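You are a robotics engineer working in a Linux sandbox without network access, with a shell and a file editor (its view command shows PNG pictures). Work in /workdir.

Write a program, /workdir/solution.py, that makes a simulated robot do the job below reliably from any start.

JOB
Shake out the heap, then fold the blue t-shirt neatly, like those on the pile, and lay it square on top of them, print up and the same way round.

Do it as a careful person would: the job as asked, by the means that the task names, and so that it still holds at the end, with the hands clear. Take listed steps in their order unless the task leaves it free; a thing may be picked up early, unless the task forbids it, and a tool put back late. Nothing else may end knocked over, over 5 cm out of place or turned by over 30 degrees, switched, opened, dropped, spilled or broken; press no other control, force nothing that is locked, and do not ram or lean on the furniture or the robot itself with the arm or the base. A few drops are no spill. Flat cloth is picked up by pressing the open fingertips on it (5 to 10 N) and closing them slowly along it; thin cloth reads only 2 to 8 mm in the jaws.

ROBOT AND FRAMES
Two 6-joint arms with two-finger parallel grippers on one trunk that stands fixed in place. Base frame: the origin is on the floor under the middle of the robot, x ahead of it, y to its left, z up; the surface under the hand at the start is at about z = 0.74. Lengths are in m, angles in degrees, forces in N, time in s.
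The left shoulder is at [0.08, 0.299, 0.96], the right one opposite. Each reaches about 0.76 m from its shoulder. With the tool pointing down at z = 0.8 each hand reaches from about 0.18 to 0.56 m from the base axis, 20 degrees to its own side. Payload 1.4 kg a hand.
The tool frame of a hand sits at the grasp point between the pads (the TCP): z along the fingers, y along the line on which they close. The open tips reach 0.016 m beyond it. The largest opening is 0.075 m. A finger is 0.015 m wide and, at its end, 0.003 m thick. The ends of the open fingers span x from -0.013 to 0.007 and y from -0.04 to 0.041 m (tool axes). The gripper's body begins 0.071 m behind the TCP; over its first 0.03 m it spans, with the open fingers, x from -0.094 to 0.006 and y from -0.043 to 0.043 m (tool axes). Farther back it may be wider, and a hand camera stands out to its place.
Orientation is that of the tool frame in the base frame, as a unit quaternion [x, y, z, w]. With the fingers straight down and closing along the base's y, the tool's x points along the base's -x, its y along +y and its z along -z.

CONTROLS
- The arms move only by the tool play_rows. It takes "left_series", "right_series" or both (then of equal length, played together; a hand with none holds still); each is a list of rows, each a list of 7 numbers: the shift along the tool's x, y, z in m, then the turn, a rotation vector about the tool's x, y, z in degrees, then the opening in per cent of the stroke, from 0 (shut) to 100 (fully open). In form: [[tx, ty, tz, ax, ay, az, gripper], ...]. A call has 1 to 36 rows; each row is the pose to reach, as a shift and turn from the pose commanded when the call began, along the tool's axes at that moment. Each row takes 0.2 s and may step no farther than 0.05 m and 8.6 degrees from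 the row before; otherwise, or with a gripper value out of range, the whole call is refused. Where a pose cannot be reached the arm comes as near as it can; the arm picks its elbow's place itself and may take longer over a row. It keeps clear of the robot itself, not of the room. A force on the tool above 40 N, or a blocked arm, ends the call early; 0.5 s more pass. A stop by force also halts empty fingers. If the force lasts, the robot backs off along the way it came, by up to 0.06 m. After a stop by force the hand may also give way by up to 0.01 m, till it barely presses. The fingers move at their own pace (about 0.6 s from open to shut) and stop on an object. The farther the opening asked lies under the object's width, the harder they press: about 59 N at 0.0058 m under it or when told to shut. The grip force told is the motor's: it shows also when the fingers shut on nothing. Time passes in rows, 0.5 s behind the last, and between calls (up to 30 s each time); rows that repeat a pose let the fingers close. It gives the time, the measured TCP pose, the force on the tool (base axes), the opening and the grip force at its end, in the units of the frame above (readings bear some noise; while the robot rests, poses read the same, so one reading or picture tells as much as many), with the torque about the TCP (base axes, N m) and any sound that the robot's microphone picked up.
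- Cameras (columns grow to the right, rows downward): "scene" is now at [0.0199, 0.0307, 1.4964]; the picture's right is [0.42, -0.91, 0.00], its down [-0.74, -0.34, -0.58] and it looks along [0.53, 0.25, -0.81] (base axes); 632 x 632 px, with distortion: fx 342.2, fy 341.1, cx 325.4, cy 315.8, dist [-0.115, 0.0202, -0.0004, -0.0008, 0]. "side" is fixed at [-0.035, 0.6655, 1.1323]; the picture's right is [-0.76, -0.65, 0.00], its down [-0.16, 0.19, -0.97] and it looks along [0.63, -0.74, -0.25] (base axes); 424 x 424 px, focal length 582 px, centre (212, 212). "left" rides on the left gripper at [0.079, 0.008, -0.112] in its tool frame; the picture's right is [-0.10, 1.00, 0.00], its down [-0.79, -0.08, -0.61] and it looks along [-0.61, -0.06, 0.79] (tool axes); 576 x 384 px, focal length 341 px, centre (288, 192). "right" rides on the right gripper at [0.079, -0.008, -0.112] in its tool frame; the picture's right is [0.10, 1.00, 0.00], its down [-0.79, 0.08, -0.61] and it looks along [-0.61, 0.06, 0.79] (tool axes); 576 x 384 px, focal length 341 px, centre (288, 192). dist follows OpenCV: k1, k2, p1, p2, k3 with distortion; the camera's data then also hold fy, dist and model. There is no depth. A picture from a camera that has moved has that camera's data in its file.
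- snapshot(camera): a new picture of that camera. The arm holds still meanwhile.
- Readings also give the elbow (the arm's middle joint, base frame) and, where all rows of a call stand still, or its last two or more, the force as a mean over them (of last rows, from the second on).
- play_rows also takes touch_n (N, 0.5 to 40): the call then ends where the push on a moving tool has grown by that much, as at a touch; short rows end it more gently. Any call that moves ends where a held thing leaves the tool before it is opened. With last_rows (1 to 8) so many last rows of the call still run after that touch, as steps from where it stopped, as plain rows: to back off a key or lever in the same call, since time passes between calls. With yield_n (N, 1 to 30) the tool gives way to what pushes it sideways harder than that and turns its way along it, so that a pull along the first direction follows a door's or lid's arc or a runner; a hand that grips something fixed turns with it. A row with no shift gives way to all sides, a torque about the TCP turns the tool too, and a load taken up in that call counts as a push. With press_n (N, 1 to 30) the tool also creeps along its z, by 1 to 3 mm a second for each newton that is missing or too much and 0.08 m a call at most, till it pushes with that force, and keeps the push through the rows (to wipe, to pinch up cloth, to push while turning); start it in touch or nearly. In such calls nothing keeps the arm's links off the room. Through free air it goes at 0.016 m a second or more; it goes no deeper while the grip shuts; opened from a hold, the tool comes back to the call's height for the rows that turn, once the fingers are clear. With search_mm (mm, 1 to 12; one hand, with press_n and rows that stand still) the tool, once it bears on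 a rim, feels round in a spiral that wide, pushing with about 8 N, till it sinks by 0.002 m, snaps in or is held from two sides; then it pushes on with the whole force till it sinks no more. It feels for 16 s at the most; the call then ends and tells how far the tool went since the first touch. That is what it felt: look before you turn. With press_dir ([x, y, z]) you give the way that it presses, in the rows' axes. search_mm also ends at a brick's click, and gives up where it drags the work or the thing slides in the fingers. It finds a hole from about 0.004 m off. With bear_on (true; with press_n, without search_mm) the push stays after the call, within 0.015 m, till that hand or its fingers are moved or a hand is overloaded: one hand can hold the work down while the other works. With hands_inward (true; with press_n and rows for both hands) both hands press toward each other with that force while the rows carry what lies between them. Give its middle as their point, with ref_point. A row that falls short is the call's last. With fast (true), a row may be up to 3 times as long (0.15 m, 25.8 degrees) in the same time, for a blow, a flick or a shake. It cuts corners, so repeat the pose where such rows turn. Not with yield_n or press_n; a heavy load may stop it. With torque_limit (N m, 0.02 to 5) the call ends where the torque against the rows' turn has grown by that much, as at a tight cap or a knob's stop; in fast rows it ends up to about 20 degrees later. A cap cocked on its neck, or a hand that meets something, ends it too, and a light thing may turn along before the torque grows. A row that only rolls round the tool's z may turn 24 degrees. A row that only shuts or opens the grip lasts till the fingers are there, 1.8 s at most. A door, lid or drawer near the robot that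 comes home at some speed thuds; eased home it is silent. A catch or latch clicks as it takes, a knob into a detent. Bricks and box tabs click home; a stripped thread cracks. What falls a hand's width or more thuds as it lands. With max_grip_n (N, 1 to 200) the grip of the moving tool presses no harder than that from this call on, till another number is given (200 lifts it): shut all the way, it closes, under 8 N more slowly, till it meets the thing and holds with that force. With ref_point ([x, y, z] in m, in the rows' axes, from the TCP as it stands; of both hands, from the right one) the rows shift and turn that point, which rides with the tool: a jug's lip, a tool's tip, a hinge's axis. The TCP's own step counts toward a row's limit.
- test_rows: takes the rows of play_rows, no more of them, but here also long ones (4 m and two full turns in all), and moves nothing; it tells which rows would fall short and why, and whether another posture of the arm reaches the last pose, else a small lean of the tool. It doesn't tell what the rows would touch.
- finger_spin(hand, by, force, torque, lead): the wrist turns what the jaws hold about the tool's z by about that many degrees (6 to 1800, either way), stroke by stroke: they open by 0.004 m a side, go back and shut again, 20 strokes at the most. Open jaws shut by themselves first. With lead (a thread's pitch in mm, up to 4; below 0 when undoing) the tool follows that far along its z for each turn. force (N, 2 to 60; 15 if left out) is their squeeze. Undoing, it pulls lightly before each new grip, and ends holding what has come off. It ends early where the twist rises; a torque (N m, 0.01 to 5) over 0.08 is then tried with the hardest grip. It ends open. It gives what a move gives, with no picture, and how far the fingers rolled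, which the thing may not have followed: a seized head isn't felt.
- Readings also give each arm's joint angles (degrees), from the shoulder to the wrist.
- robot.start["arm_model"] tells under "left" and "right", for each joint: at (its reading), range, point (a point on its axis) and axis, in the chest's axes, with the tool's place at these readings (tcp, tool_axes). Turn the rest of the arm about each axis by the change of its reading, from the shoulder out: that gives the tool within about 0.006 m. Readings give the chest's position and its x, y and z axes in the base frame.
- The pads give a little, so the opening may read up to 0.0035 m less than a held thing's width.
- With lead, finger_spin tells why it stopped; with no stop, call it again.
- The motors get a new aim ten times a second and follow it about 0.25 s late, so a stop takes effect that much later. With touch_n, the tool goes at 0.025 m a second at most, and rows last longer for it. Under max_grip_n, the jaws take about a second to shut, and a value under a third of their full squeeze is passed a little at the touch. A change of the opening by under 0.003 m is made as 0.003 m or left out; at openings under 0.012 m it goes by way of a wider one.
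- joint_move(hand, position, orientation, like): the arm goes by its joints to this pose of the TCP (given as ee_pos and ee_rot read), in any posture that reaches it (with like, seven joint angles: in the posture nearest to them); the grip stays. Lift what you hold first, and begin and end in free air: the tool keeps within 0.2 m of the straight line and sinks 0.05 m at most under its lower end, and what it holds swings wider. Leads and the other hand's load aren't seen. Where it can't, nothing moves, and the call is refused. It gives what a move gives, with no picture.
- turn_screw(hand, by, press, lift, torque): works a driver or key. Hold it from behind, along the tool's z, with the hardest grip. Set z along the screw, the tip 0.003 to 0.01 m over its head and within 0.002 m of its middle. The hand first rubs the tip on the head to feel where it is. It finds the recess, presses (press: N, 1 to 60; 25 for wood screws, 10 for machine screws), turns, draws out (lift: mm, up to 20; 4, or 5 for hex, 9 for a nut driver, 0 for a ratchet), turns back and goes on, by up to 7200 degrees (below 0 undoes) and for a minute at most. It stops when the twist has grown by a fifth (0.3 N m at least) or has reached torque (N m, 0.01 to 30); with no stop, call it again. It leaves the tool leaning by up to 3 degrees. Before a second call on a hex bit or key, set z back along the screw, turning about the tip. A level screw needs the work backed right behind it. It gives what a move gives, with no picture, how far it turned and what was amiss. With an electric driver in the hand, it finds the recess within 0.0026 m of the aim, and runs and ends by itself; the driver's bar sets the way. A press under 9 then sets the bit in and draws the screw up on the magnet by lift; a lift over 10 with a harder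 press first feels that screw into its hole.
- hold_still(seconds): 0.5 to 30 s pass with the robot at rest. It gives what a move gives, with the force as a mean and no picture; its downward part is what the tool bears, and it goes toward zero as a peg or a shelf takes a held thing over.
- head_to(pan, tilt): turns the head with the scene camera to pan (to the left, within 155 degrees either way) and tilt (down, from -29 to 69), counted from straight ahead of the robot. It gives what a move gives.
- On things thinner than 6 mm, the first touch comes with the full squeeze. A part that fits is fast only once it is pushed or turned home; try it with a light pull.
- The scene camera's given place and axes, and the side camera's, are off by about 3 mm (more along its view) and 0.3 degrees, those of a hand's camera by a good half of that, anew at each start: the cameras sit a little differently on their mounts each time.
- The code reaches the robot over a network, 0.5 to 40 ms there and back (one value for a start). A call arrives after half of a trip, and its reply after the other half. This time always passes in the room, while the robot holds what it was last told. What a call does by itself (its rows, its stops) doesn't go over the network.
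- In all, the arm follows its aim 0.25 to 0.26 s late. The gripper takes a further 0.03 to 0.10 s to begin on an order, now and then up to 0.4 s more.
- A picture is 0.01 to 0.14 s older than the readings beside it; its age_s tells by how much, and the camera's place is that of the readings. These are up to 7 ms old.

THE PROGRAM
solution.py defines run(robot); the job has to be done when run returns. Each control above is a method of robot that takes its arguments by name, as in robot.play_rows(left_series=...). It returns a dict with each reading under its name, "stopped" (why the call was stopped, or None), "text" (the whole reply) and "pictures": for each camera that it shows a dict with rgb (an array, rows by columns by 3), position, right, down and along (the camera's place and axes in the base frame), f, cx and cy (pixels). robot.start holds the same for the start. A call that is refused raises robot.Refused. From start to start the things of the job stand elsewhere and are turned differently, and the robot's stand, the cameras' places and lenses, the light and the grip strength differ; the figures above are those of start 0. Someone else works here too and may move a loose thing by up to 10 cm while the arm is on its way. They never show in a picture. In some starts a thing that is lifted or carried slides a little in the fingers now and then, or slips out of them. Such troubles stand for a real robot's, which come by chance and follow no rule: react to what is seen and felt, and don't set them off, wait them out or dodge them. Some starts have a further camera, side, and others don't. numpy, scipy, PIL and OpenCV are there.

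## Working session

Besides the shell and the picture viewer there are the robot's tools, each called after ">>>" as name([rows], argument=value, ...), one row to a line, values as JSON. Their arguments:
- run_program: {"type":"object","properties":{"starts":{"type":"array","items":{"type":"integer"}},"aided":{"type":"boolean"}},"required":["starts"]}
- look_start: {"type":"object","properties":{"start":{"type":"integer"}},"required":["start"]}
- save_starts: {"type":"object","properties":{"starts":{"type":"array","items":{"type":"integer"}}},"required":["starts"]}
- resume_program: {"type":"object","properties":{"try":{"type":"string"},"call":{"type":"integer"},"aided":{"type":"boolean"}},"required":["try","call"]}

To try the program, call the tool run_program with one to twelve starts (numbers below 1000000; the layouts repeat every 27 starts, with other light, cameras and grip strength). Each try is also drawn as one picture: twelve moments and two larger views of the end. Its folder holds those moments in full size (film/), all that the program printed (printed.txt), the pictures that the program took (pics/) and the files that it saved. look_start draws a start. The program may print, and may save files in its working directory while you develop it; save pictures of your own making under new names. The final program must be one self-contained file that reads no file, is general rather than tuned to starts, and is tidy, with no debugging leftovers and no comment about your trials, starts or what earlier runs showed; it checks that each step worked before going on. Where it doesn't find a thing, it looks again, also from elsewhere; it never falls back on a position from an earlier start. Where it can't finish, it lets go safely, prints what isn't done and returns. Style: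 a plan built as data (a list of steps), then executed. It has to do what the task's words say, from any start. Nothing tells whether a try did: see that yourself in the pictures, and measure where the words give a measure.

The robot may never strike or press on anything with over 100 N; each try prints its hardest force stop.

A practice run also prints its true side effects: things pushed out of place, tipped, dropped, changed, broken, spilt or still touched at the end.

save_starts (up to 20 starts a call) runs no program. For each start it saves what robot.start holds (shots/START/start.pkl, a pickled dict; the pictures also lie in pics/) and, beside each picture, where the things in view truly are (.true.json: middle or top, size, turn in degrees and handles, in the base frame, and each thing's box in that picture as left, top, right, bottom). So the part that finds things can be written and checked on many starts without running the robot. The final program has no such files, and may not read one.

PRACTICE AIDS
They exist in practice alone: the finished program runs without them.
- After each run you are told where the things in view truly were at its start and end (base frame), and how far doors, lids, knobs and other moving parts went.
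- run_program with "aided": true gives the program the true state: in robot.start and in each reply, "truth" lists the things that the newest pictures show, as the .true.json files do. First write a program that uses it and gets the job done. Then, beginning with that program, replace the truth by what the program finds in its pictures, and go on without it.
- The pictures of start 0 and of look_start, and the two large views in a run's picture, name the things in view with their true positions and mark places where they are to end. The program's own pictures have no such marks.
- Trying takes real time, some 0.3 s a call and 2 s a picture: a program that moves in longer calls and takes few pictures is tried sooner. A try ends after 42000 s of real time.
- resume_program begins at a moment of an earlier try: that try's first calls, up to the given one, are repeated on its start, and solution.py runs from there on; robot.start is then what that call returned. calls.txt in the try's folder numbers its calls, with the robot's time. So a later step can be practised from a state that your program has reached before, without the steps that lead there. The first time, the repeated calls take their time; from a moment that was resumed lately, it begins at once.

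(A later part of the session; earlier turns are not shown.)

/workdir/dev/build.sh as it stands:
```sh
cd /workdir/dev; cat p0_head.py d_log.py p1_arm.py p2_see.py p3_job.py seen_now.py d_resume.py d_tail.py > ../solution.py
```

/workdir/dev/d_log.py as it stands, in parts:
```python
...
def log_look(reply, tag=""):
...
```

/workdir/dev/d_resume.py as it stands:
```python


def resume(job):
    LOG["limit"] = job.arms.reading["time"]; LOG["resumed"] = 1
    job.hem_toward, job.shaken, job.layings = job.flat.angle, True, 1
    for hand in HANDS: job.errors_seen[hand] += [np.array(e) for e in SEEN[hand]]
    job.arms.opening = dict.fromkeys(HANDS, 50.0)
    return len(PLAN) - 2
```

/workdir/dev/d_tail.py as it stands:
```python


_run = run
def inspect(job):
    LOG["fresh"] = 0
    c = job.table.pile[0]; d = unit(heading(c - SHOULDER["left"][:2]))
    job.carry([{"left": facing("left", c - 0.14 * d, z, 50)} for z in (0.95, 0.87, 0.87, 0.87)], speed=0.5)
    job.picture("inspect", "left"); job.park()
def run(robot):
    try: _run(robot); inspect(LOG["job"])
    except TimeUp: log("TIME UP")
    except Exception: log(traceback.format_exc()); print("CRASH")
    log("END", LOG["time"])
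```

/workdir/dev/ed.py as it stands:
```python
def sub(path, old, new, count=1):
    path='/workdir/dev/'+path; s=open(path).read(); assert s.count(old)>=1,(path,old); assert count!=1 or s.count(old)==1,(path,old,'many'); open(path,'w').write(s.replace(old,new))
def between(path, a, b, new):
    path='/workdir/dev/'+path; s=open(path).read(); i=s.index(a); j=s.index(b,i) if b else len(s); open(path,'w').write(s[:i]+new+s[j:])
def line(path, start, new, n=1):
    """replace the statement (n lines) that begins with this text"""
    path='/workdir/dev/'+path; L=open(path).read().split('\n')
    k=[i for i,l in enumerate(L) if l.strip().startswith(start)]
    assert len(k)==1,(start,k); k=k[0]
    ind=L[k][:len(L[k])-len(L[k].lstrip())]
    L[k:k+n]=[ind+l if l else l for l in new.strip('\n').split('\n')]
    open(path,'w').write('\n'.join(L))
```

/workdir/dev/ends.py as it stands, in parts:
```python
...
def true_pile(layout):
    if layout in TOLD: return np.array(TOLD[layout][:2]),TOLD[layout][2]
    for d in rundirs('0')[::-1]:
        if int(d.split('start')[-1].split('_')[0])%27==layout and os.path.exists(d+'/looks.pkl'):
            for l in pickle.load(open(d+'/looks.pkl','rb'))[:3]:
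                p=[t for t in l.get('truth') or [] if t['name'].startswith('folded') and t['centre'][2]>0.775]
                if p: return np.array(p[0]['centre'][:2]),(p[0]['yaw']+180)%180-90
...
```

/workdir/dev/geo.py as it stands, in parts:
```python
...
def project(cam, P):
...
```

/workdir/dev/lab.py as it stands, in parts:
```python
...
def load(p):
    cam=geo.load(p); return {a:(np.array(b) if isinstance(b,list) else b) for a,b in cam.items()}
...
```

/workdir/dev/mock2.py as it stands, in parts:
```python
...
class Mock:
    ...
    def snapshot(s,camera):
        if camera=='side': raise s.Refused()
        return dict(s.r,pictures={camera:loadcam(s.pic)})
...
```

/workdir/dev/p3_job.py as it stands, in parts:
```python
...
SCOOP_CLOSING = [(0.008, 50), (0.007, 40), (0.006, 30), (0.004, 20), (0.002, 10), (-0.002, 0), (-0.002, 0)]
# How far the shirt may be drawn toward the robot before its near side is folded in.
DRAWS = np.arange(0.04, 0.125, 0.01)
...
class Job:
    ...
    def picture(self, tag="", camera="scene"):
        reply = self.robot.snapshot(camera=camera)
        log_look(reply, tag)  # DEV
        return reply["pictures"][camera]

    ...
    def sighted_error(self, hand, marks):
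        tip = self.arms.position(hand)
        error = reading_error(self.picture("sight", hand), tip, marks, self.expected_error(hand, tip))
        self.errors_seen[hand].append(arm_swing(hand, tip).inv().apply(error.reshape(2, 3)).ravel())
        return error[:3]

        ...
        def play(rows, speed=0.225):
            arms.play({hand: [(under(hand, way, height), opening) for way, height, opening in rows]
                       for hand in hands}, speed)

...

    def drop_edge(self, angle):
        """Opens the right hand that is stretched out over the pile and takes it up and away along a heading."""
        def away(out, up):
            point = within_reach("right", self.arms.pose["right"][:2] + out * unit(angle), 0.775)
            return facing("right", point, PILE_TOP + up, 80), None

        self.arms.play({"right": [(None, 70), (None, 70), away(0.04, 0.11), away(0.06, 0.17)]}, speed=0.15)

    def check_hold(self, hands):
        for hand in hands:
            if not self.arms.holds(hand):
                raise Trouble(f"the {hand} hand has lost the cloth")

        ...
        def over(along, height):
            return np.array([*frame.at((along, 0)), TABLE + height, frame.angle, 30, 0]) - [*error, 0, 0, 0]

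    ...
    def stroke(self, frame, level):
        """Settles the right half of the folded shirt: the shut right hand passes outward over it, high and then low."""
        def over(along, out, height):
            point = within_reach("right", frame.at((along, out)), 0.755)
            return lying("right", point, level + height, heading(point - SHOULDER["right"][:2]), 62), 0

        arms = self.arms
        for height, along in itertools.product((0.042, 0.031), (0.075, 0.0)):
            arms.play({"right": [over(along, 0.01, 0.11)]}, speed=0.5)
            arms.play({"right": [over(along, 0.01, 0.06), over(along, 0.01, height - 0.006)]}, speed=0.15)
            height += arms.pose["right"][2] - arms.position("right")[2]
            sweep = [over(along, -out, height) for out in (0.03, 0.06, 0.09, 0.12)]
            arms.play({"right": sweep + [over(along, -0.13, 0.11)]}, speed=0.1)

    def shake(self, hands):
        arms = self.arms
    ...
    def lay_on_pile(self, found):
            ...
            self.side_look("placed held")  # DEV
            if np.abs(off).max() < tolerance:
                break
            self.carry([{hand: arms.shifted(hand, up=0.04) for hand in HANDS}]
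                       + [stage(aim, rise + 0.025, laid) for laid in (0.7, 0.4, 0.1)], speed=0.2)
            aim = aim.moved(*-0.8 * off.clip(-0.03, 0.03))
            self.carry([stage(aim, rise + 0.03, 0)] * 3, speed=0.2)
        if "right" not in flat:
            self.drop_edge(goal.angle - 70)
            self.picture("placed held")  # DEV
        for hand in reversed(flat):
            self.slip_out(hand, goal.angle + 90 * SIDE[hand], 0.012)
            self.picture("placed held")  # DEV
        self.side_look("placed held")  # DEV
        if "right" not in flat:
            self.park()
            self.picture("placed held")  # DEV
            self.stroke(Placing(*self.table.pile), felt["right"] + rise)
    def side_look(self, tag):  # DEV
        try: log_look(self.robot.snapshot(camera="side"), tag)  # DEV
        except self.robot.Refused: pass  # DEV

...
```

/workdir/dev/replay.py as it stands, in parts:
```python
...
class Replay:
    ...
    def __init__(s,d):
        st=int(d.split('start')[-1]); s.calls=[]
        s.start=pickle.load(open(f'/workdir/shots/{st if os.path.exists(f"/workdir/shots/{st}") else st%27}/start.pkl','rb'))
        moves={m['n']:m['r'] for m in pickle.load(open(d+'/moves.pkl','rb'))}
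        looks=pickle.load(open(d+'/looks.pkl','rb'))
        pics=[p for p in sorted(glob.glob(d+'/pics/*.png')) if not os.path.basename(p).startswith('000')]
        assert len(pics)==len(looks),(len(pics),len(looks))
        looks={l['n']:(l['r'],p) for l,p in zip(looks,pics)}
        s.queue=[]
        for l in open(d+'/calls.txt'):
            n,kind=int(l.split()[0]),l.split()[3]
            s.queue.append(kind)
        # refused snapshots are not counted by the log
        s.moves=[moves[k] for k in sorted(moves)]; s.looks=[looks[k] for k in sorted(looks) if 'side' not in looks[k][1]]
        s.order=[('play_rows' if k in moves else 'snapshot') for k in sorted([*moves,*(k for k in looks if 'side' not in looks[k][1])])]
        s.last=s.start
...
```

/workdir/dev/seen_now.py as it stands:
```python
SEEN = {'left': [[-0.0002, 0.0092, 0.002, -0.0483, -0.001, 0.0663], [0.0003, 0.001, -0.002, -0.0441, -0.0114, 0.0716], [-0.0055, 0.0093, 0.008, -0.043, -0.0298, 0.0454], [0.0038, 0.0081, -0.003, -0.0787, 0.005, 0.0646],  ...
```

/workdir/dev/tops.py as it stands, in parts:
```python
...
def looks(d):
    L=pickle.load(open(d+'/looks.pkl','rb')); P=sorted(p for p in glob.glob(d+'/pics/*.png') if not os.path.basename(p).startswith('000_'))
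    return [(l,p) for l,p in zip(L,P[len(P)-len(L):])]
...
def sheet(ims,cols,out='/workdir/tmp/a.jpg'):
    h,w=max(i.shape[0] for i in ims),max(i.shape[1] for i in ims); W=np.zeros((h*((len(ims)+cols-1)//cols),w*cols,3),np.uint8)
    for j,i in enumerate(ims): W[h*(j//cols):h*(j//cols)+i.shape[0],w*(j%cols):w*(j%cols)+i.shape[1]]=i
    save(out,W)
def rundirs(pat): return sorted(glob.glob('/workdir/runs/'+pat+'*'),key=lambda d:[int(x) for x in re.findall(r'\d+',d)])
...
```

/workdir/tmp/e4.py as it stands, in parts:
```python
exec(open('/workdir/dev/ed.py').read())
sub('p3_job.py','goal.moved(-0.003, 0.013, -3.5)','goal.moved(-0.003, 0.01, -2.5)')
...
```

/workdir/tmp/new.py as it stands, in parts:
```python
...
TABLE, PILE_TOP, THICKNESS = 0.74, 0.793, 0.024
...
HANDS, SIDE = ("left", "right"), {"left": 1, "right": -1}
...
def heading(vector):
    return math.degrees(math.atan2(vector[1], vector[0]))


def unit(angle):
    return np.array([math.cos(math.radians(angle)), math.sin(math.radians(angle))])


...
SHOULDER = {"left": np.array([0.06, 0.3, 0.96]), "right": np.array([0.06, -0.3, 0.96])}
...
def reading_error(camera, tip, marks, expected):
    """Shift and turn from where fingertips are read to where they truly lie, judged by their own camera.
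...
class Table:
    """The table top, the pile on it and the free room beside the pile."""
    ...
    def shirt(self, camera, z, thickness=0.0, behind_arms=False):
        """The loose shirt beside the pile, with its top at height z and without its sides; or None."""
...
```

View /workdir/tmp/a.jpg

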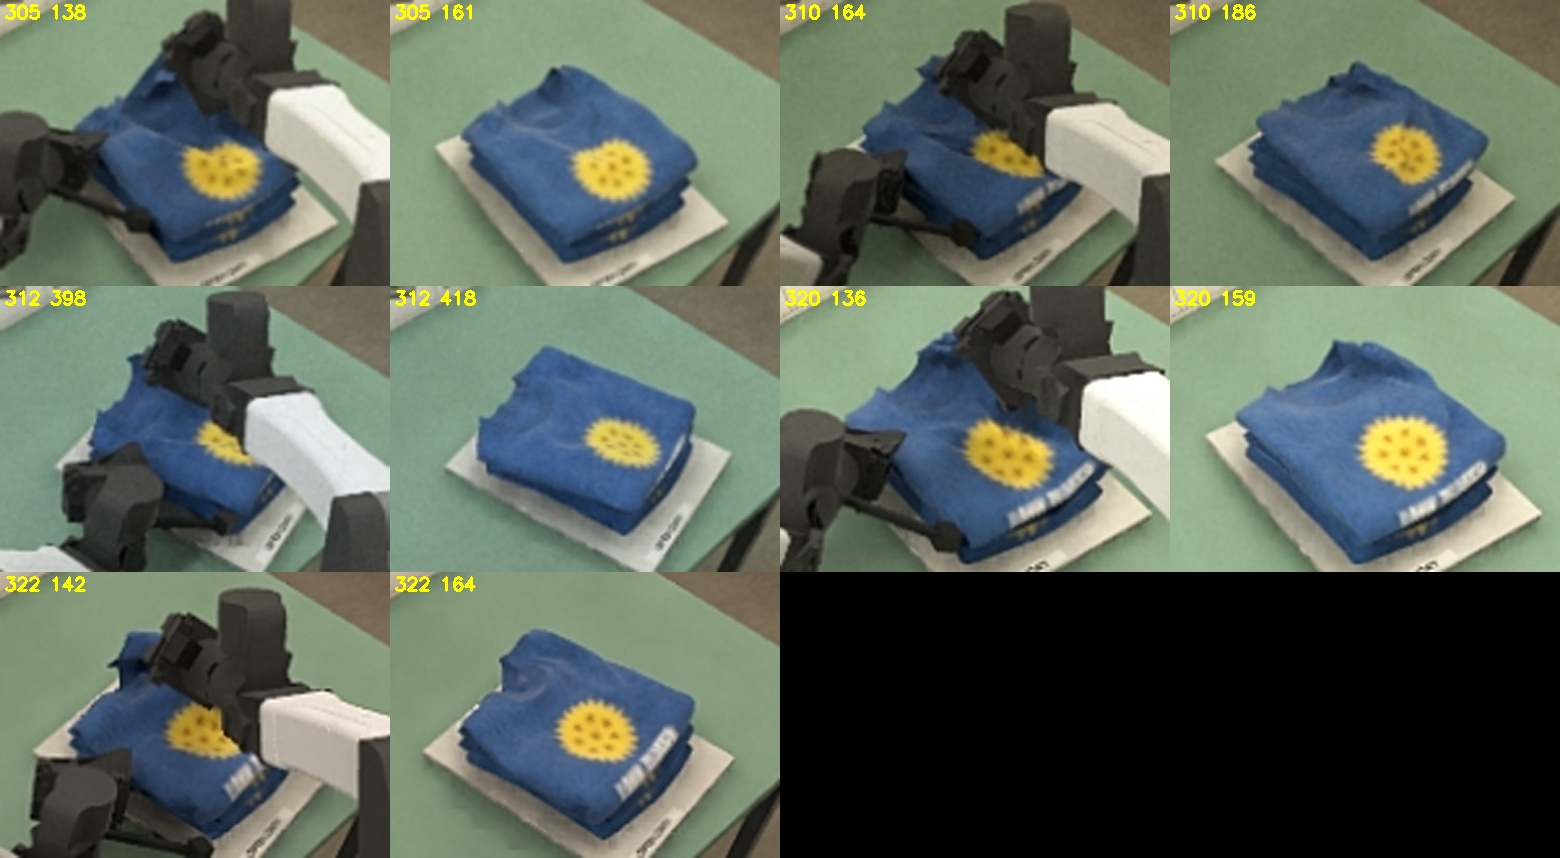

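```bash
cd /workdir && cat dev/exp.py; echo ------; cat dev/expres.py; echo ------; cat dev/seen.py; echo ------; cat dev/seen_now.py | cut -c1-200; ls -lt dev | head -30 | awk '{print $6,$7,$8,$9}' | tr '\n' ';'
```

```text
"""exp.py 'old=>new' ...: builds, stops after the lift, and applies replacements"""
import sys,os
os.system('sh /workdir/dev/build.sh'); s=open('/workdir/solution.py').read()
def rep(a,b):
    global s; assert a in s,a; s=s.replace(a,b)
rep('''                bites.update(dict.fromkeys(hands, depth))
''','''                bites.update(dict.fromkeys(hands, depth)); self.picture("scooped")
''')
rep(''' + [stage(start.moved(0.09, 0), rise + 0.03, 0)], speed=0.2)
''',''' + [stage(start.moved(0.09, 0), rise + 0.03, 0)] * 2, speed=0.2); self.picture("scooped"); raise TimeUp()
''')
for a in sys.argv[1:]: rep(*a.split('=>'))
open('/workdir/solution.py','w').write(s+'\n# EXP '+repr(sys.argv[1:])+'\n')
------
exec(open('/workdir/dev/lab.py').read())
for run in sys.argv[1:]:
 for d in rundirs(run):
  M=pickle.load(open(d+'/moves.pkl','rb')); out=''; first=None
  for line in open(d+'/log.txt'):
    if line.startswith('  packet'): v=[float(x) for x in re.findall(r'-?\d+\.?\d*(?:e-?\d+)?',line)]
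    if line.startswith('STEP lay it on'): pk=Placing(v[:2],v[2]).moved(-v[3]/2,0); break
  for l in pickle.load(open(d+'/looks.pkl','rb')):
    t=[t for t in l['truth'] or [] if t['name']=='blue t-shirt']
    if l['tag'] in('scooped','heap') and t:
        H=np.array(t[0]['own_corners'][:2]); H=1000*np.column_stack([pk.own(H[:,:2]),H[:,2]]); m=[m for m in M if m['n']<l['n']]
        if first is None: first=H; continue
        o=' | w %.1f/%.1f H1 %s H2 %s'%(*[1000*m[-1]['r'][h+'_gripper_width'] for h in HANDS],*(H-first)[:,1:].round().astype(int).tolist())
        if not out.endswith(o): out+=o
  print(d.split('/')[-1],[a.split('=>')[1] for a in eval(open(d+'/solution.py').read().split('# EXP')[1])],'STOPS %d'%sum(bool(m['r']['stopped']) for m in M),out)
------
"""seen.py TRY CALL: records the reading errors sighted up to a call, for resumes"""
import sys,pickle,re,json,os,numpy as np,math
sys.path.insert(0,'/workdir/dev')
from tops import looks as looks_of
from scipy.spatial.transform import Rotation
d='/workdir/runs/'+sys.argv[1]; call=int(sys.argv[2])
looks={l['n']:(l,p) for l,p in looks_of(d)}
moves=pickle.load(open(d+'/moves.pkl','rb')); seen={'left':[],'right':[]}; n=None
for line in open(d+'/log.txt'):
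    m=re.match(r'\s*#(\d+) LOOK',line)
    if m: n=int(m[1])
    if n and n>call: break
    if line.startswith('  located'):
        a,b=[np.array(x.split(),float) for x in re.findall(r'\[([^\]]*)\]',line)[:2]]
        hand=looks[n][1].split('_')[-1][:-4]
        tip=np.array([m for m in moves if m['n']<n][-1]['r'][hand+'_ee_pos'])[:2]-[0.06,0.3 if hand=='left' else -0.3]
        seen[hand].append(Rotation.from_euler('z',math.atan2(tip[1],tip[0])).inv().apply([a/1000,np.radians(b)]).ravel().round(4).tolist())
open('/workdir/dev/seen_now.py','w').write('\nSEEN = '+repr(seen)+'\n'); print({h:np.median(v,axis=0).round(3) if v else None for h,v in seen.items()})
os.system('sh /workdir/dev/build.sh')
------

SEEN = {'left': [[-0.0002, 0.0092, 0.002, -0.0483, -0.001, 0.0663], [0.0003, 0.001, -0.002, -0.0441, -0.0114, 0.0716], [-0.0055, 0.0093, 0.008, -0.043, -0.0298, 0.0454], [0.0038, 0.0081, -0.003, -0.07
   ;Jan 4 20:50 ends.py;Jan 4 17:49 p3_job.py;Jan 4 17:48 same.py;Jan 4 17:45 p0_head.py;Jan 4 17:45 p2_see.py;Jan 4 17:45 p1_arm.py;Jan 4 17:45 ed.py;Jan 4 17:41 replay.py;Jan 4 17:38 p1_059_old.py;Jan 4 17:38 p2_059_old.py;Jan 4 17:38 p3_059_old.py;Jan 4 17:36 wrapper.py;Jan 4 15:16 p2_058_old.py;Jan 4 15:16 p3_058_old.py;Jan 4 15:11 seen_now.py;Jan 4 15:08 exp.py;Jan 4 14:55 expres.py;Jan 4 14:54 scoops.py;Jan 4 14:54 hemx.py;Jan 4 14:52 over.py;Jan 4 14:52 hands.py;Jan 4 14:40 final.py;Jan 4 14:40 suncheck.py;Jan 4 14:14 d_resume.py;Jan 4 14:06 widths.sh;Jan 4 13:42 room.py;Jan 4 13:42 p3_047_old.py;Jan 4 13:41 shift.py;Jan 4 13:40 all.py;
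```

```bash
cd /workdir && for r in 053 054 055 056 057 058; do python3 dev/judge.py $r 2>/dev/null | grep "start\|final" | cut -c1-170 | awk '/start/{n=$0;next}{print n,$0}' | sed 's/ final corners//; s/_start/ /' | sed 's/hem \[.*\]\] //' ; done; for s in 305 310 320; do echo $s; grep -n snapshot runs/059_start$s/calls.txt | tail -5 | cut -d: -f2 | tr '\n' ';'; ls runs/059_start$s/pics | grep side; done
```

```text
058 271    [[-120, -105], [-103, 116], [86, -94], [112, 99]] neck [108   8] high 40 mean 15
058 276    [[-115, -103], [-116, 110], [86, -102], [92, 97]] neck [101   5] high 39 mean 17
058 277    [[-108, -94], [-114, 118], [100, -86], [87, 110]] neck [98  2] high 42 mean 16
058 280    [[-119, -94], [-113, 119], [87, -115], [92, 83]] neck [101 -28] high 43 mean 16
058 282    [[-113, -103], [-114, 98], [100, -87], [94, 91]] neck [105  -4] high 43 mean 17
058 284    [[-109, -100], [-99, 111], [110, -102], [115, 97]] neck [107   6] high 40 mean 14
058 286    [[-128, -82], [-99, 132], [73, -102], [94, 103]] neck [93 11] high 45 mean 14
058 288    [[-121, -98], [-117, 108], [107, -88], [102, 95]] neck [106  -7] high 36 mean 15
058 289    [[-106, -114], [-114, 99], [94, -104], [92, 102]] neck [93 -5] high 42 mean 17
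058 290    [[-112, -101], [-108, 110], [106, -100], [88, 97]] neck [ 84 -14] high 47 mean 18
058 291    [[-122, -100], [-112, 113], [84, -103], [99, 98]] neck [106   2] high 38 mean 15
058 294    [[-106, -110], [-110, 105], [106, -75], [102, 101]] neck [107   3] high 42 mean 15
305
96 183.6 s snapshot;105 199.8 s snapshot;111 209.4 s snapshot;118 223.3 s snapshot;139 260.1 s snapshot;000_side.json
000_side.png
310
115 217.1 s snapshot;125 233.3 s snapshot;132 248.8 s snapshot;139 264.0 s snapshot;159 299.0 s snapshot;000_side.json
000_side.png
320
95 177.4 s snapshot;104 192.2 s snapshot;110 201.7 s snapshot;117 215.4 s snapshot;137 254.2 s snapshot;000_side.json
000_side.png
```

```bash
cd /workdir && cat > dev/seen2.py <<'EOF'
"""seen2.py TRY:CALL ...: reading errors from the pictures of unaided tries, keyed by the robot's time at that call"""
exec(open('/workdir/dev/lab.py').read())
out={}
for arg in sys.argv[1:]:
    t,call=arg.split(':'); d='/workdir/runs/'+t; calls=[l.split() for l in open(d+'/calls.txt')]
    snaps=[int(c[0]) for c in calls if c[3]=='snapshot']; pics=[p for p in sorted(glob.glob(d+'/pics/*.png')) if '/000_' not in p]; assert len(snaps)==len(pics)
    table=Table(load(pics[0])); seen={h:[np.zeros(6)] for h in HANDS}
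    for n,p in zip(snaps,pics):
        if n>int(call): break
        if 'scene' in p: last=p; continue
        hand=p.split('_')[-1][:-4]; cam=load(p); s=SIDE[hand]
        local=np.array([[-0.1*s,1,0],[-0.79,-0.08*s,-0.61],[-0.61,-0.06*s,0.79]])
        R=Rotation.align_vectors([cam['right'],cam['down'],cam['along']],local)[0]; tip=cam['position']+R.apply([-0.079,-0.008*s,0.128])
        view=load(last); shirt=table.shirt(view,TABLE); shirt=table.shirt(view,TABLE+0.0007/shirt.area)
        sw=Rotation.from_euler('z',heading(tip[:2]-SHOULDER[hand][:2]),degrees=True)
        e=reading_error(cam,tip,shirt.marks,sw.apply(np.median(seen[hand],axis=0).reshape(2,3)).ravel()); seen[hand].append(sw.inv().apply(e.reshape(2,3)).ravel())
    out[float(calls[int(call)-1][1])]={h:[e.round(4).tolist() for e in v[1:]] for h,v in seen.items()}; print(arg,{h:np.median(v,axis=0) for h,v in seen.items()})
open('/workdir/dev/seen_now.py','w').write('\nSEEN_AT = '+repr(out)+'\n')
EOF
grep -n snapshot runs/059_start322/calls.txt | tail -4 | cut -d: -f2 | tr '\n' ';'
python3 dev/seen2.py 059_start305:105 059_start310:125 059_start320:104 059_start322:110
python3 - <<'EOF'
exec(open('/workdir/dev/ed.py').read())
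sub('d_resume.py','    for hand in HANDS: job.errors_seen','    SEEN = SEEN_AT[min(SEEN_AT, key=lambda t: abs(t - job.robot.start["time"]))]\n    for hand in HANDS: job.errors_seen')
sub('p3_job.py','''            arms.play({"right": sweep + [over(along, -0.13, 0.11)]}, speed=0.1)
''','''            arms.play({"right": sweep + [over(along, -0.13, 0.11)]}, speed=0.1)
            self.picture("smoothed"); self.side_look("smoothed")  # DEV
''')
sub('p3_job.py','''            self.drop_edge(goal.angle - 70)
''','''            self.picture("placed held", "right")  # DEV
            self.drop_edge(goal.angle - 70)
            self.picture("placed held", "right")  # DEV
''')
EOF
sh dev/build.sh; python3 dev/mock2.py 8 | cut -c1-600
```

```text
106 210.3 s snapshot;113 220.4 s snapshot;122 236.3 s snapshot;142 271.7 s snapshot;059_start305:105 {'left': array([ 0.004,  0.005, -0.003,  0.005,  0.002, -0.013]), 'right': array([ 0.005, -0.001, -0.004, -0.001,  0.002,  0.006])}
059_start310:125 {'left': array([ 0.005,  0.002,  0.   , -0.053, -0.005,  0.065]), 'right': array([-0.   , -0.01 , -0.004, -0.027,  0.023,  0.014])}
059_start320:104 {'left': array([-0.   , -0.001, -0.002,  0.039, -0.004, -0.075]), 'right': array([-0.003, -0.004, -0.008, -0.005,  0.023,  0.009])}
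059_start322:110 {'left': array([ 0.004,  0.002,  0.001,  0.   , -0.031, -0.09 ]), 'right': array([ 0.006,  0.001, -0.007, -0.012,  0.026,  0.022])}
survey ok 2s cpu0.5 d0 a6 g35 | far ok 17s cpu0.7 d18 a56 g35 | near ok 16s cpu0.5 d0 a54 g35 | closer ok 9s cpu0.1 d0 a12 g35 | half ok 23s cpu0.3 d0 a28 g35 | turn ok 19s cpu0.1 d0 a12 g35 | pile ok 69s cpu0.7 d15 a22 g35 | LAYOUT 8 flat [0.37 0.45] -72.0 down [0.43 0.43] -68.0 strip [0.36 0.38] -68.0 pile [ 0.72 -0.13] 34
```

```bash
cd /workdir && python3 dev/seen2.py 059_start305:105 059_start310:125 059_start320:104 059_start322:106 >/dev/null; sh dev/build.sh
```

```text
(no output)
```

>>> resume_program(try="059_start305", call=105, aided=true)

```text
start 305: the program ran to its end; ended at 203 s after 5 calls; force stops 0; side effects: none; picture: runs/060_start305/film.png
truly, at the start (base frame, m): blue t-shirt middle [0.383, 0.284, 0.777], its own corners (two of the hem, then the upper outer ends) [[0.423, 0.341, 0.742], [0.412, 0.288, 0.742], [0.312, 0.199, 0.741], [0.348, 0.339, 0.745]], the middle of its top edge [0.355, 0.265, 0.797], 17% lying open
truly, at the end (base frame, m): blue t-shirt middle [0.443, 0.169, 0.754], its own corners (two of the hem, then the upper outer ends) [[0.558, 0.216, 0.744], [0.543, 0.106, 0.757], [0.391, 0.168, 0.747], [0.43, 0.218, 0.757]], the middle of its top edge [0.563, 0.136, 0.748], 27% lying open
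200 s: find the pile and the shirt
201 s: spread the shirt
```

>>> resume_program(try="059_start320", call=104, aided=true)

```text
start 320: the program ran to its end; ended at 264 s after 57 calls; force stops 0; side effects: none; picture: runs/061_start320/film.png
truly, at the start (base frame, m): blue t-shirt middle [0.383, 0.284, 0.777], its own corners (two of the hem, then the upper outer ends) [[0.423, 0.341, 0.742], [0.412, 0.288, 0.742], [0.312, 0.199, 0.741], [0.348, 0.339, 0.745]], the middle of its top edge [0.355, 0.265, 0.797], 17% lying open
truly, at the end (base frame, m): blue t-shirt middle [0.716, -0.094, 0.808], its own corners (two of the hem, then the upper outer ends) [[0.764, 0.008, 0.799], [0.817, -0.069, 0.805], [0.728, -0.113, 0.799], [0.75, -0.106, 0.816]], the middle of its top edge [0.813, -0.019, 0.795], 27% lying open
192 s: find the pile and the shirt
194 s: lay it on the pile
The shirt lies folded on the pile.
```

```bash
cd /workdir; grep -v "^  #\|^      " runs/060_start305/log.txt | cut -c1-200; python3 dev/judge.py 061 | cut -c1-170 | sed 's/hem \[.*\]\] //' ; cat > dev/farv.py <<'EOF'
"""farv.py RUN [cams]: close views of the laying"""
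import sys,glob,numpy as np,cv2
sys.path.insert(0,'/workdir/dev')
import geo
from ends import true_pile
from tops import sheet,looks,rundirs
ims=[]; cams=(sys.argv[2] if len(sys.argv)>2 else 'scene,side,right,left').split(',')
tags=(sys.argv[3] if len(sys.argv)>3 else 'hanging,placed held,smoothed,final,inspect').split(',')
for r in sys.argv[1].split(','):
  for d in rundirs(r):
    c,a=true_pile(int(d.split('start')[-1])%27)
    for l,p in looks(d):
        kind=p.split('_')[-1][:-4]
        if l['tag'] not in tags or kind not in cams: continue
        cam=geo.load(p)
        if kind in('scene','side'):
            u,v=geo.project(cam,np.array([*c,0.825])); k=2.3 if kind=='scene' else 1.6
            im=cv2.warpAffine(cam['rgb'],np.array([[k,0,156-k*u],[0,k,115-k*v]]),(312,230),flags=cv2.INTER_CUBIC)
        else: im=cv2.resize(cam['rgb'],(312,208),interpolation=cv2.INTER_AREA)
        cv2.putText(im,f"{r} {l['n']} {l['tag']}",(4,14),0,0.5,(255,255,0),1); ims.append(im)
sheet(ims,5)
EOF
python3 dev/farv.py 061
```

```text
STEP find the pile and the shirt t 199.8
  station 0.3480000000000001 -0.039999999999999813 100.0 [-0.007  0.046  0.046  0.098  0.04  -0.001  0.092  0.287  0.108  0.402  0.014  0.069  0.409  0.119  0.36   0.003  0.357  0.023  0.502]
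  station 0.3640000000000001 0.4560000000000006 -72.0 [ 0.043  0.048 -0.001  0.082  0.048  0.048  0.142  0.071  0.393  0.01   0.022  0.065  0.152  0.003  0.453]
  station 0.3560000000000001 0.37600000000000056 -68.0 [ 0.065  0.     0.02   0.037  0.035  0.067  0.003  0.055 -0.001  0.433  0.059  0.32   0.39  -0.012]
  pile (array([ 0.712, -0.127]), 34.63053191793436)
  packet [0.457 0.171] -8.201838944635863 [0.221 0.215] fill 0.93 out 0.003 [-0.056  0.003]
  packet [0.457 0.171] -8.201838944635863 [0.221 0.215] fill 0.93 out 0.003 [-0.056  0.003]
  collar 2.5 0.005956541836261861 -0.039999999999999925
  strip [0.473 0.277] -98.5 [0.216 0.221] fill 0.93 False
  collar 2.5 0.005956541836261861 -0.039999999999999925
  strip [0.473 0.277] -98.5 [0.216 0.221] fill 0.93 False
  grips {'left': array([0.378, 0.268])} {'left': array([ 0.369,  0.264,  0.73 , -5.746,  8.   ,  0.   ])} 0.035
STEP spread the shirt t 201.4
  grips {'left': array([0.38 , 0.266])} {'left': array([ 0.371,  0.262,  0.73 , -6.065,  8.   ,  0.   ])} 0.035
  grips {'left': array([0.38 , 0.266])} {'left': array([ 0.371,  0.262,  0.73 , -6.065,  8.   ,  0.   ])} 0.035
TIME UP
END 202.4
061_start320
   placed held corners [[-102, -105], [-113, 105], [90, -20], [103, 107]] neck [108  11] high 108 mean 25
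   placed held corners [[-103, -108], [-113, 105], [106, -77], [103, 107]] neck [113   0] high 63 mean 16
   placed held corners [[-103, -108], [-114, 105], [106, -77], [100, 110]] neck [113   2] high 63 mean 16
   smoothed corners [[-103, -108], [-114, 105], [105, -78], [100, 110]] neck [114   2] high 51 mean 15
   smoothed corners [[-103, -108], [-114, 105], [105, -78], [100, 110]] neck [115   3] high 51 mean 15
   final corners [[-103, -108], [-114, 105], [105, -78], [100, 110]] neck [115   3] high 51 mean 15
```

View /workdir/tmp/a.jpg

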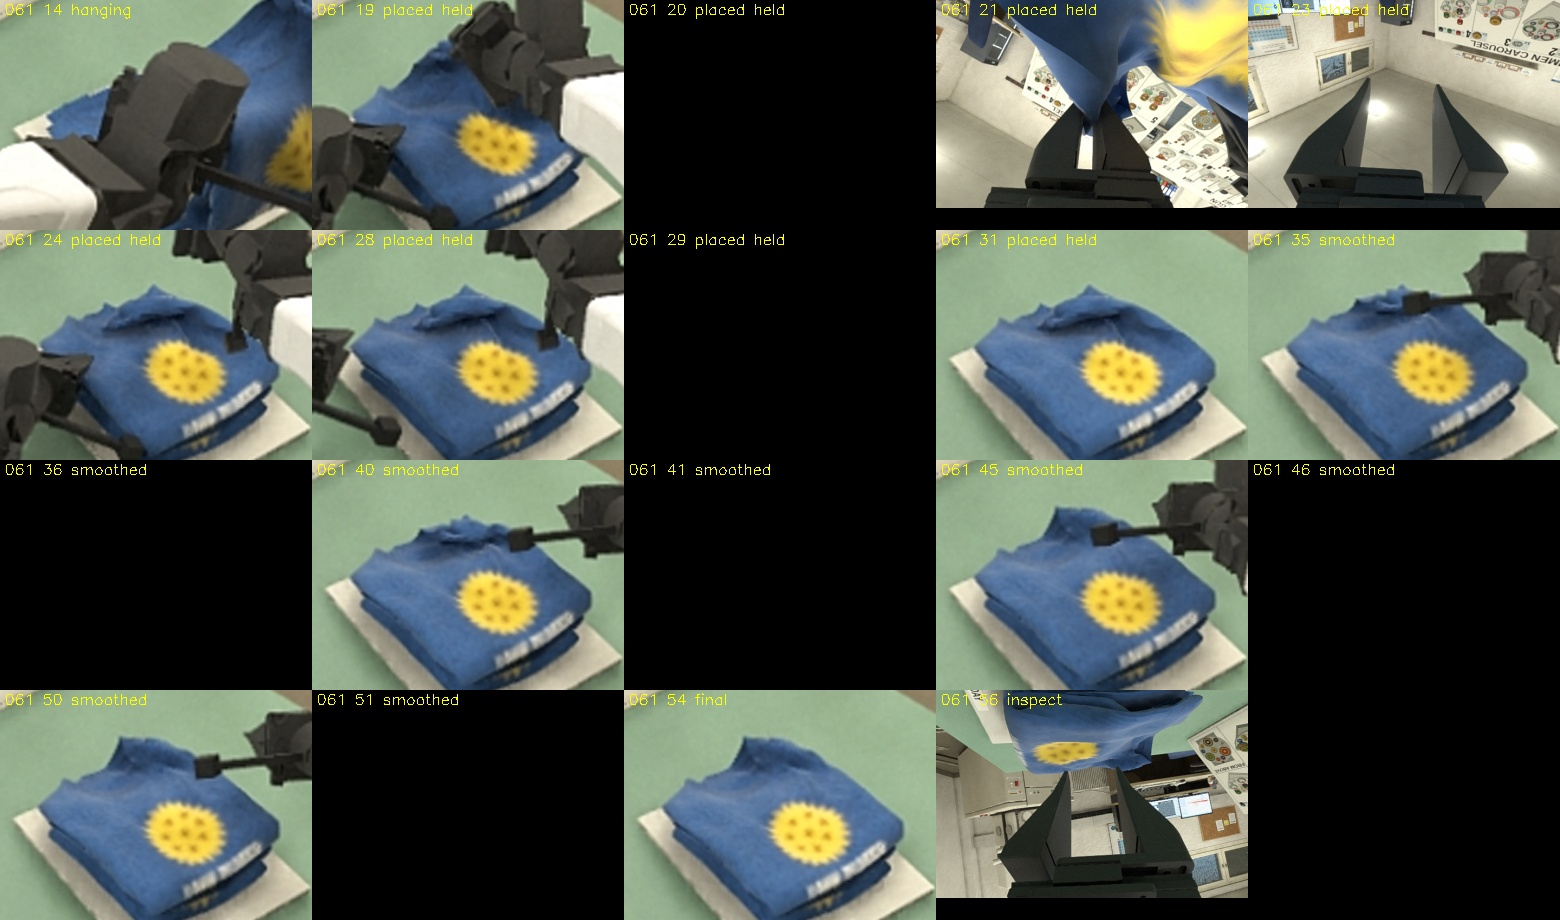

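```bash
cd /workdir && for f in runs/0[3-4]*/solution.py; do grep -h -A3 'if "right" not in flat' $f | head -4 | tr -s ' ' | tr '\n' ' ' | cut -c1-420; echo; done | uniq -c | head -20; sed -n '/STEP lay it on/,$p' runs/061_start320/log.txt | sed -n 22,62p | cut -c1-150
```

```text
     33 
      1  if "right" not in flat:  arms.play({"right": [(None, 70)] * 2 + [(facing("right", within_reach("right", arms.pose["right"][:2] + out * unit(goal.angle - 70), 0.775), PILE_TOP + up, 80), None)  for out, up in ((0.04, 0.11), (0.06, 0.17))]}, speed=0.15)  self.picture("placed held") # DEV 
      1 
      1  if "right" not in flat:  arms.play({"right": [(None, 70)] * 2 + [(facing("right", within_reach("right", arms.pose["right"][:2] + out * unit(goal.angle - 70), 0.775), PILE_TOP + up, 80), None)  for out, up in ((0.04, 0.11), (0.06, 0.17))]}, speed=0.15)  self.picture("placed held") # DEV 
      1 
      1  if "right" not in flat:  arms.play({"right": [(None, 70)] * 2 + [(facing("right", within_reach("right", arms.pose["right"][:2] + out * unit(goal.angle - 70), 0.775), PILE_TOP + up, 80), None)  for out, up in ((0.04, 0.11), (0.06, 0.17))]}, speed=0.15)  self.picture("placed held") # DEV 
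      1 
      1  if "right" not in flat:  arms.play({"right": [(None, 70)] * 2 + [(facing("right", within_reach("right", arms.pose["right"][:2] + out * unit(goal.angle - 70), 0.775), PILE_TOP + up, 80), None)  for out, up in ((0.04, 0.11), (0.06, 0.17))]}, speed=0.15)  self.picture("placed held") # DEV 
      1 
      1  if "right" not in flat:  arms.play({"right": [(None, 70)] * 2 + [(facing("right", within_reach("right", arms.pose["right"][:2] + out * unit(goal.angle - 70), 0.775), PILE_TOP + up, 80), None)  for out, up in ((0.04, 0.11), (0.06, 0.17))]}, speed=0.15)  self.picture("placed held") # DEV 
      1 
      1  if "right" not in flat:  arms.play({"right": [(None, 70)] * 2 + [(facing("right", within_reach("right", arms.pose["right"][:2] + out * unit(goal.angle - 70), 0.775), PILE_TOP + up, 80), None)  for out, up in ((0.04, 0.11), (0.06, 0.17))]}, speed=0.15)  self.picture("placed held") # DEV 
      1 
      1  if "right" not in flat:  arms.play({"right": [(None, 70)] * 2 + [(facing("right", within_reach("right", arms.pose["right"][:2] + out * unit(goal.angle - 70), 0.775), PILE_TOP + up, 80), None)  for out, up in ((0.04, 0.11), (0.06, 0.17))]}, speed=0.15)  self.picture("placed held") # DEV 
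      1 
      1  if "right" not in flat:  arms.play({"right": [(None, 70)] * 2 + [(facing("right", within_reach("right", arms.pose["right"][:2] + out * unit(goal.angle - 70), 0.775), PILE_TOP + up, 80), None)  for out, up in ((0.04, 0.11), (0.06, 0.17))]}, speed=0.15)  self.picture("placed held") # DEV 
      1 
      1  if "right" not in flat:  arms.play({"right": [(None, 70)] * 2 + [(facing("right", within_reach("right", arms.pose["right"][:2] + out * unit(goal.angle - 70), 0.775), PILE_TOP + up, 80), None)  for out, up in ((0.04, 0.11), (0.06, 0.17))]}, speed=0.15)  self.picture("placed held") # DEV 
      1 
      1  if "right" not in flat:  arms.play({"right": [(None, 70)] * 2 + [(facing("right", within_reach("right", arms.pose["right"][:2] + out * unit(goal.angle - 70), 0.775), PILE_TOP + up, 80), None)  for out, up in ((0.04, 0.11), (0.06, 0.17))]}, speed=0.15)  self.picture("placed held") # DEV 
  #13 t=213.3 real=2472 rows=13 gap=0.060
      l [ 0.553 -0.123  1.002] y78 t0 b-66 err=[-1  3  5] F=[-6  6 -1] w=7.8
      r [ 0.647 -0.241  1.003] y18 t80 b-1 err=[-8 13  4] F=[-10   0  -2] w=7.5
  #14 LOOK hanging {'centre': [0.578, -0.183, 0.959], 'top_z': 1.057, 'own_corners': [[0.601, -0.107, 0.979], [0.658, -0.192, 1.017], [0.606, -0.196, 
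  #15 t=216.4 real=2543 rows=12 gap=0.060
      l [ 0.707 -0.001  0.828] y78 t0 b-74 err=[-5  1 -3] F=[-9  3  4] w=7.8
      r [ 0.765 -0.096  0.858] y40 t60 b-26 err=[0 1 8] F=[-15  -4   1] w=7.3
  #16 t=217.1 real=2562 rows=1
      l [ 0.712 -0.002  0.828] y78 t0 b-74 err=[-3 -1  6] F=[-9  4  4] w=7.8
      r [ 0.766 -0.096  0.858] y40 t60 b-26 err=[-1  0  8] F=[-15  -4   1] w=7.3
  #17 t=218.1 real=2581 rows=2
      l [ 0.712 -0.002  0.803] y72 t0 b-74 err=[-1  2  8] F=[-11   3   4] w=7.8
  #18 t=218.8 real=2598 rows=1
      l [ 0.712 -0.002  0.796] y72 t0 b-74 err=[ 0  0 14] F=[-10   3   6] w=7.8
  #19 LOOK placed held {'centre': [0.708, -0.09, 0.818], 'top_z': 0.901, 'own_corners': [[0.766, 0.007, 0.798], [0.79, -0.063, 0.853], [0.728, -0.113,
  off [-8.  7.]
  #20 LOOK placed held {'centre': [0.708, -0.09, 0.818], 'top_z': 0.901, 'own_corners': [[0.766, 0.007, 0.798], [0.79, -0.063, 0.853], [0.728, -0.113,
  #21 LOOK placed held {'centre': [0.708, -0.09, 0.818], 'top_z': 0.901, 'own_corners': [[0.766, 0.007, 0.799], [0.79, -0.063, 0.853], [0.728, -0.113,
  #22 t=222.7 real=2672 rows=11
      r [ 0.815 -0.13   0.963] y13 t86 b0 err=[-2  4 -4] F=[-12  -2  -1] w=52.3
  #23 LOOK placed held {'centre': [0.713, -0.092, 0.809], 'top_z': 0.856, 'own_corners': [[0.766, 0.006, 0.8], [0.812, -0.066, 0.814], [0.728, -0.113,
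  #24 LOOK placed held {'centre': [0.713, -0.092, 0.809], 'top_z': 0.856, 'own_corners': [[0.766, 0.006, 0.8], [0.812, -0.066, 0.814], [0.728, -0.113,
  #25 t=223.5 real=2681 rows=1
      l [ 0.712 -0.002  0.822] y72 t0 b-74 err=[  0   0 -10] F=[ 6 -4 -5] w=7.8
  #26 t=224.2 real=2687 rows=1
      l [ 0.712 -0.002  0.834] y72 t0 b-74 err=[  1  -1 -14] F=[ 8 -4 -6] w=7.8
  #27 t=230.7 real=2739 rows=6
      l [0.672 0.055 0.889] y72 t0 b-74 err=[  6   3 -13] F=[ 5 -2 -1] w=22.9
  #28 LOOK placed held {'centre': [0.713, -0.092, 0.809], 'top_z': 0.856, 'own_corners': [[0.764, 0.008, 0.799], [0.811, -0.066, 0.814], [0.728, -0.11
  #29 LOOK placed held {'centre': [0.713, -0.092, 0.809], 'top_z': 0.856, 'own_corners': [[0.764, 0.008, 0.799], [0.811, -0.066, 0.814], [0.728, -0.11
  #30 t=233.0 real=2745 rows=8
      l [0.17  0.55  0.965] y60 t5 b0 err=[17  0 -2] F=[-4 -3 -3] w=37.7
      r [ 0.17  -0.55   0.965] y-60 t5 b0 err=[  0 -10  -9] F=[-3  3 -2] w=37.2
  #31 LOOK placed held {'centre': [0.713, -0.092, 0.809], 'top_z': 0.856, 'own_corners': [[0.764, 0.008, 0.799], [0.811, -0.066, 0.814], [0.728, -0.11
  #32 t=235.3 real=2747 rows=8
      r [ 0.773 -0.05   0.908] y-77 t0 b62 err=[-10  10   6] F=[-12  -3   0] w=0.0
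  #33 t=236.7 real=2753 rows=3
      r [ 0.773 -0.05   0.834] y-77 t0 b62 err=[-9  6  1] F=[-10  -2   3] w=0.0
  #34 t=239.6 real=2780 rows=12
      r [ 0.804 -0.172  0.908] y-86 t0 b62 err=[ -3   7 -25] F=[-2  1 -3] w=0.0
  #35 LOOK smoothed {'centre': [0.715, -0.094, 0.808], 'top_z': 0.844, 'own_corners': [[0.764, 0.008, 0.799], [0.816, -0.069, 0.808], [0.728, -0.113, 
```

```bash
cd /workdir && python3 - <<'EOF'
exec(open('/workdir/dev/ed.py').read())
sub('d_resume.py','    SEEN = SEEN_AT','    job.halvings = 1\n    SEEN = SEEN_AT')
between('p3_job.py','    def drop_edge(self','    def check_hold','''    def drop_edge(self):
        """Swings the right arm, which is stretched out over the pile, outward and lets the edge slide from the jaws."""
        def swung(way, up, tilt, bank, reach):
            angle = heading(pose[:2] - SHOULDER["right"][:2]) - math.degrees(way / reach)
            return np.array([*SHOULDER["right"][:2] + reach * unit(angle), pose[2] + up, angle + 10 - bank / 2, tilt, bank])

        pose = self.arms.pose["right"]
        self.arms.play({"right": [(swung(*row), opening) for *row, opening in UNCURL[:1]]}, speed=0.15)
        self.picture("placed held"); self.picture("placed held", "right")  # DEV
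        self.arms.play({"right": [(swung(*row), opening) for *row, opening in UNCURL[1:]]}, speed=0.15)

''')
sub('p3_job.py','self.drop_edge(goal.angle - 70)','self.drop_edge()')
sub('p3_job.py','''            self.picture("placed held", "right")  # DEV
            self.picture("placed held")  # DEV
''','''            self.picture("placed held")  # DEV
''')
sub('p3_job.py','# How far the shirt may be drawn','''UNCURL = [(0.05, -0.005, 68, 10, 0.765, 0), (0.06, -0.005, 68, 12, 0.765, 22), (0.13, -0.005, 68, 20, 0.765, 30), (0.15, 0.08, 80, 20, 0.765, 50)]
# How far the shirt may be drawn''')
sub('p3_job.py','''        try: log_look(self.robot.snapshot(camera="side"), tag)  # DEV''','''        try: self.table.pile[0][0] < 0.6 and log_look(self.robot.snapshot(camera="side"), tag)  # DEV''')
EOF
sh dev/build.sh; python3 dev/mock2.py 8,15 pile | cut -c1-150 | grep -v "^survey" | awk 'NR%4==0' | tail -30
```

```text
    r [  0.76  -0.13   0.81  38.37  60.   -26.69] [  0.      0.      0.015   0.    -12.    -12.   ] 0.077
    r [  0.78  -0.14   0.83  25.6   51.   -20.54] [ 0.     0.     0.015  6.     6.    -6.   ] 0.141
    r [ 0.79 -0.15  0.84  8.57 55.    3.65] [ 0.    0.    0.03  0.   12.    0.  ] 0.136
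    r [ 0.8  -0.16  0.85 -8.46 59.   27.85] [0.    0.    0.015 0.    6.    6.   ] 0.124
    r [  0.82  -0.19   0.85 -13.1   63.8   41.6 ] [0.    0.    0.015 0.    0.    6.   ] 0.145
    r [ 0.82 -0.21  0.85  2.4  71.   16.  ] [  0.     0.     0.03 -12.     0.    12.  ] 0.158
    r [ 0.82 -0.24  0.84 17.91 78.2  -9.6 ] [ 0.  0.  0.  6.  0. -6.] 0.213
    r [ 0.82 -0.27  0.9   5.54 80.   14.  ] [ 0.  0.  0.  0.  0. 12.] 0.217
    l [  0.3    0.28   0.84  34.     0.   -66.  ] [ 0.  0.  0. -6. -6.  6.] 0.128
    l [  0.32   0.28   0.82  30.25  -3.75 -62.25] [ 0.  0.  0. -6. -6.  0.] 0.129
    l [  0.59  -0.24   0.93 101.03   0.   -66.  ] [  0.   0.   0. -12.  -6. -12.] 0.040
    r [  0.78  -0.13   0.81  49.65  60.   -50.15] [  0.      0.      0.015   0.    -12.      0.   ] 0.046
    r [  0.79  -0.14   0.83  31.82  51.5  -26.11] [  0.      0.      0.015   6.      6.    -12.   ] 0.121
    r [ 0.8  -0.15  0.84 13.99 55.   -2.08] [  0.     0.     0.03  12.    12.   -24.  ] 0.129
    r [ 0.81 -0.16  0.85 -3.84 58.5  21.96] [ 0.     0.     0.015 -6.     6.    18.   ] 0.103
    r [ 0.82 -0.26  0.82  3.34 68.   20.  ] [  0.      0.      0.015  18.     12.    -24.   ] 0.159
    r [ 0.82 -0.22  0.85 -0.19 70.   24.89] [  0.     0.     0.03 -12.     0.     6.  ] 0.119
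    r [ 0.82 -0.25  0.84 17.04 78.    1.78] [ 0.     0.     0.015  6.     6.    -6.   ] 0.161
```

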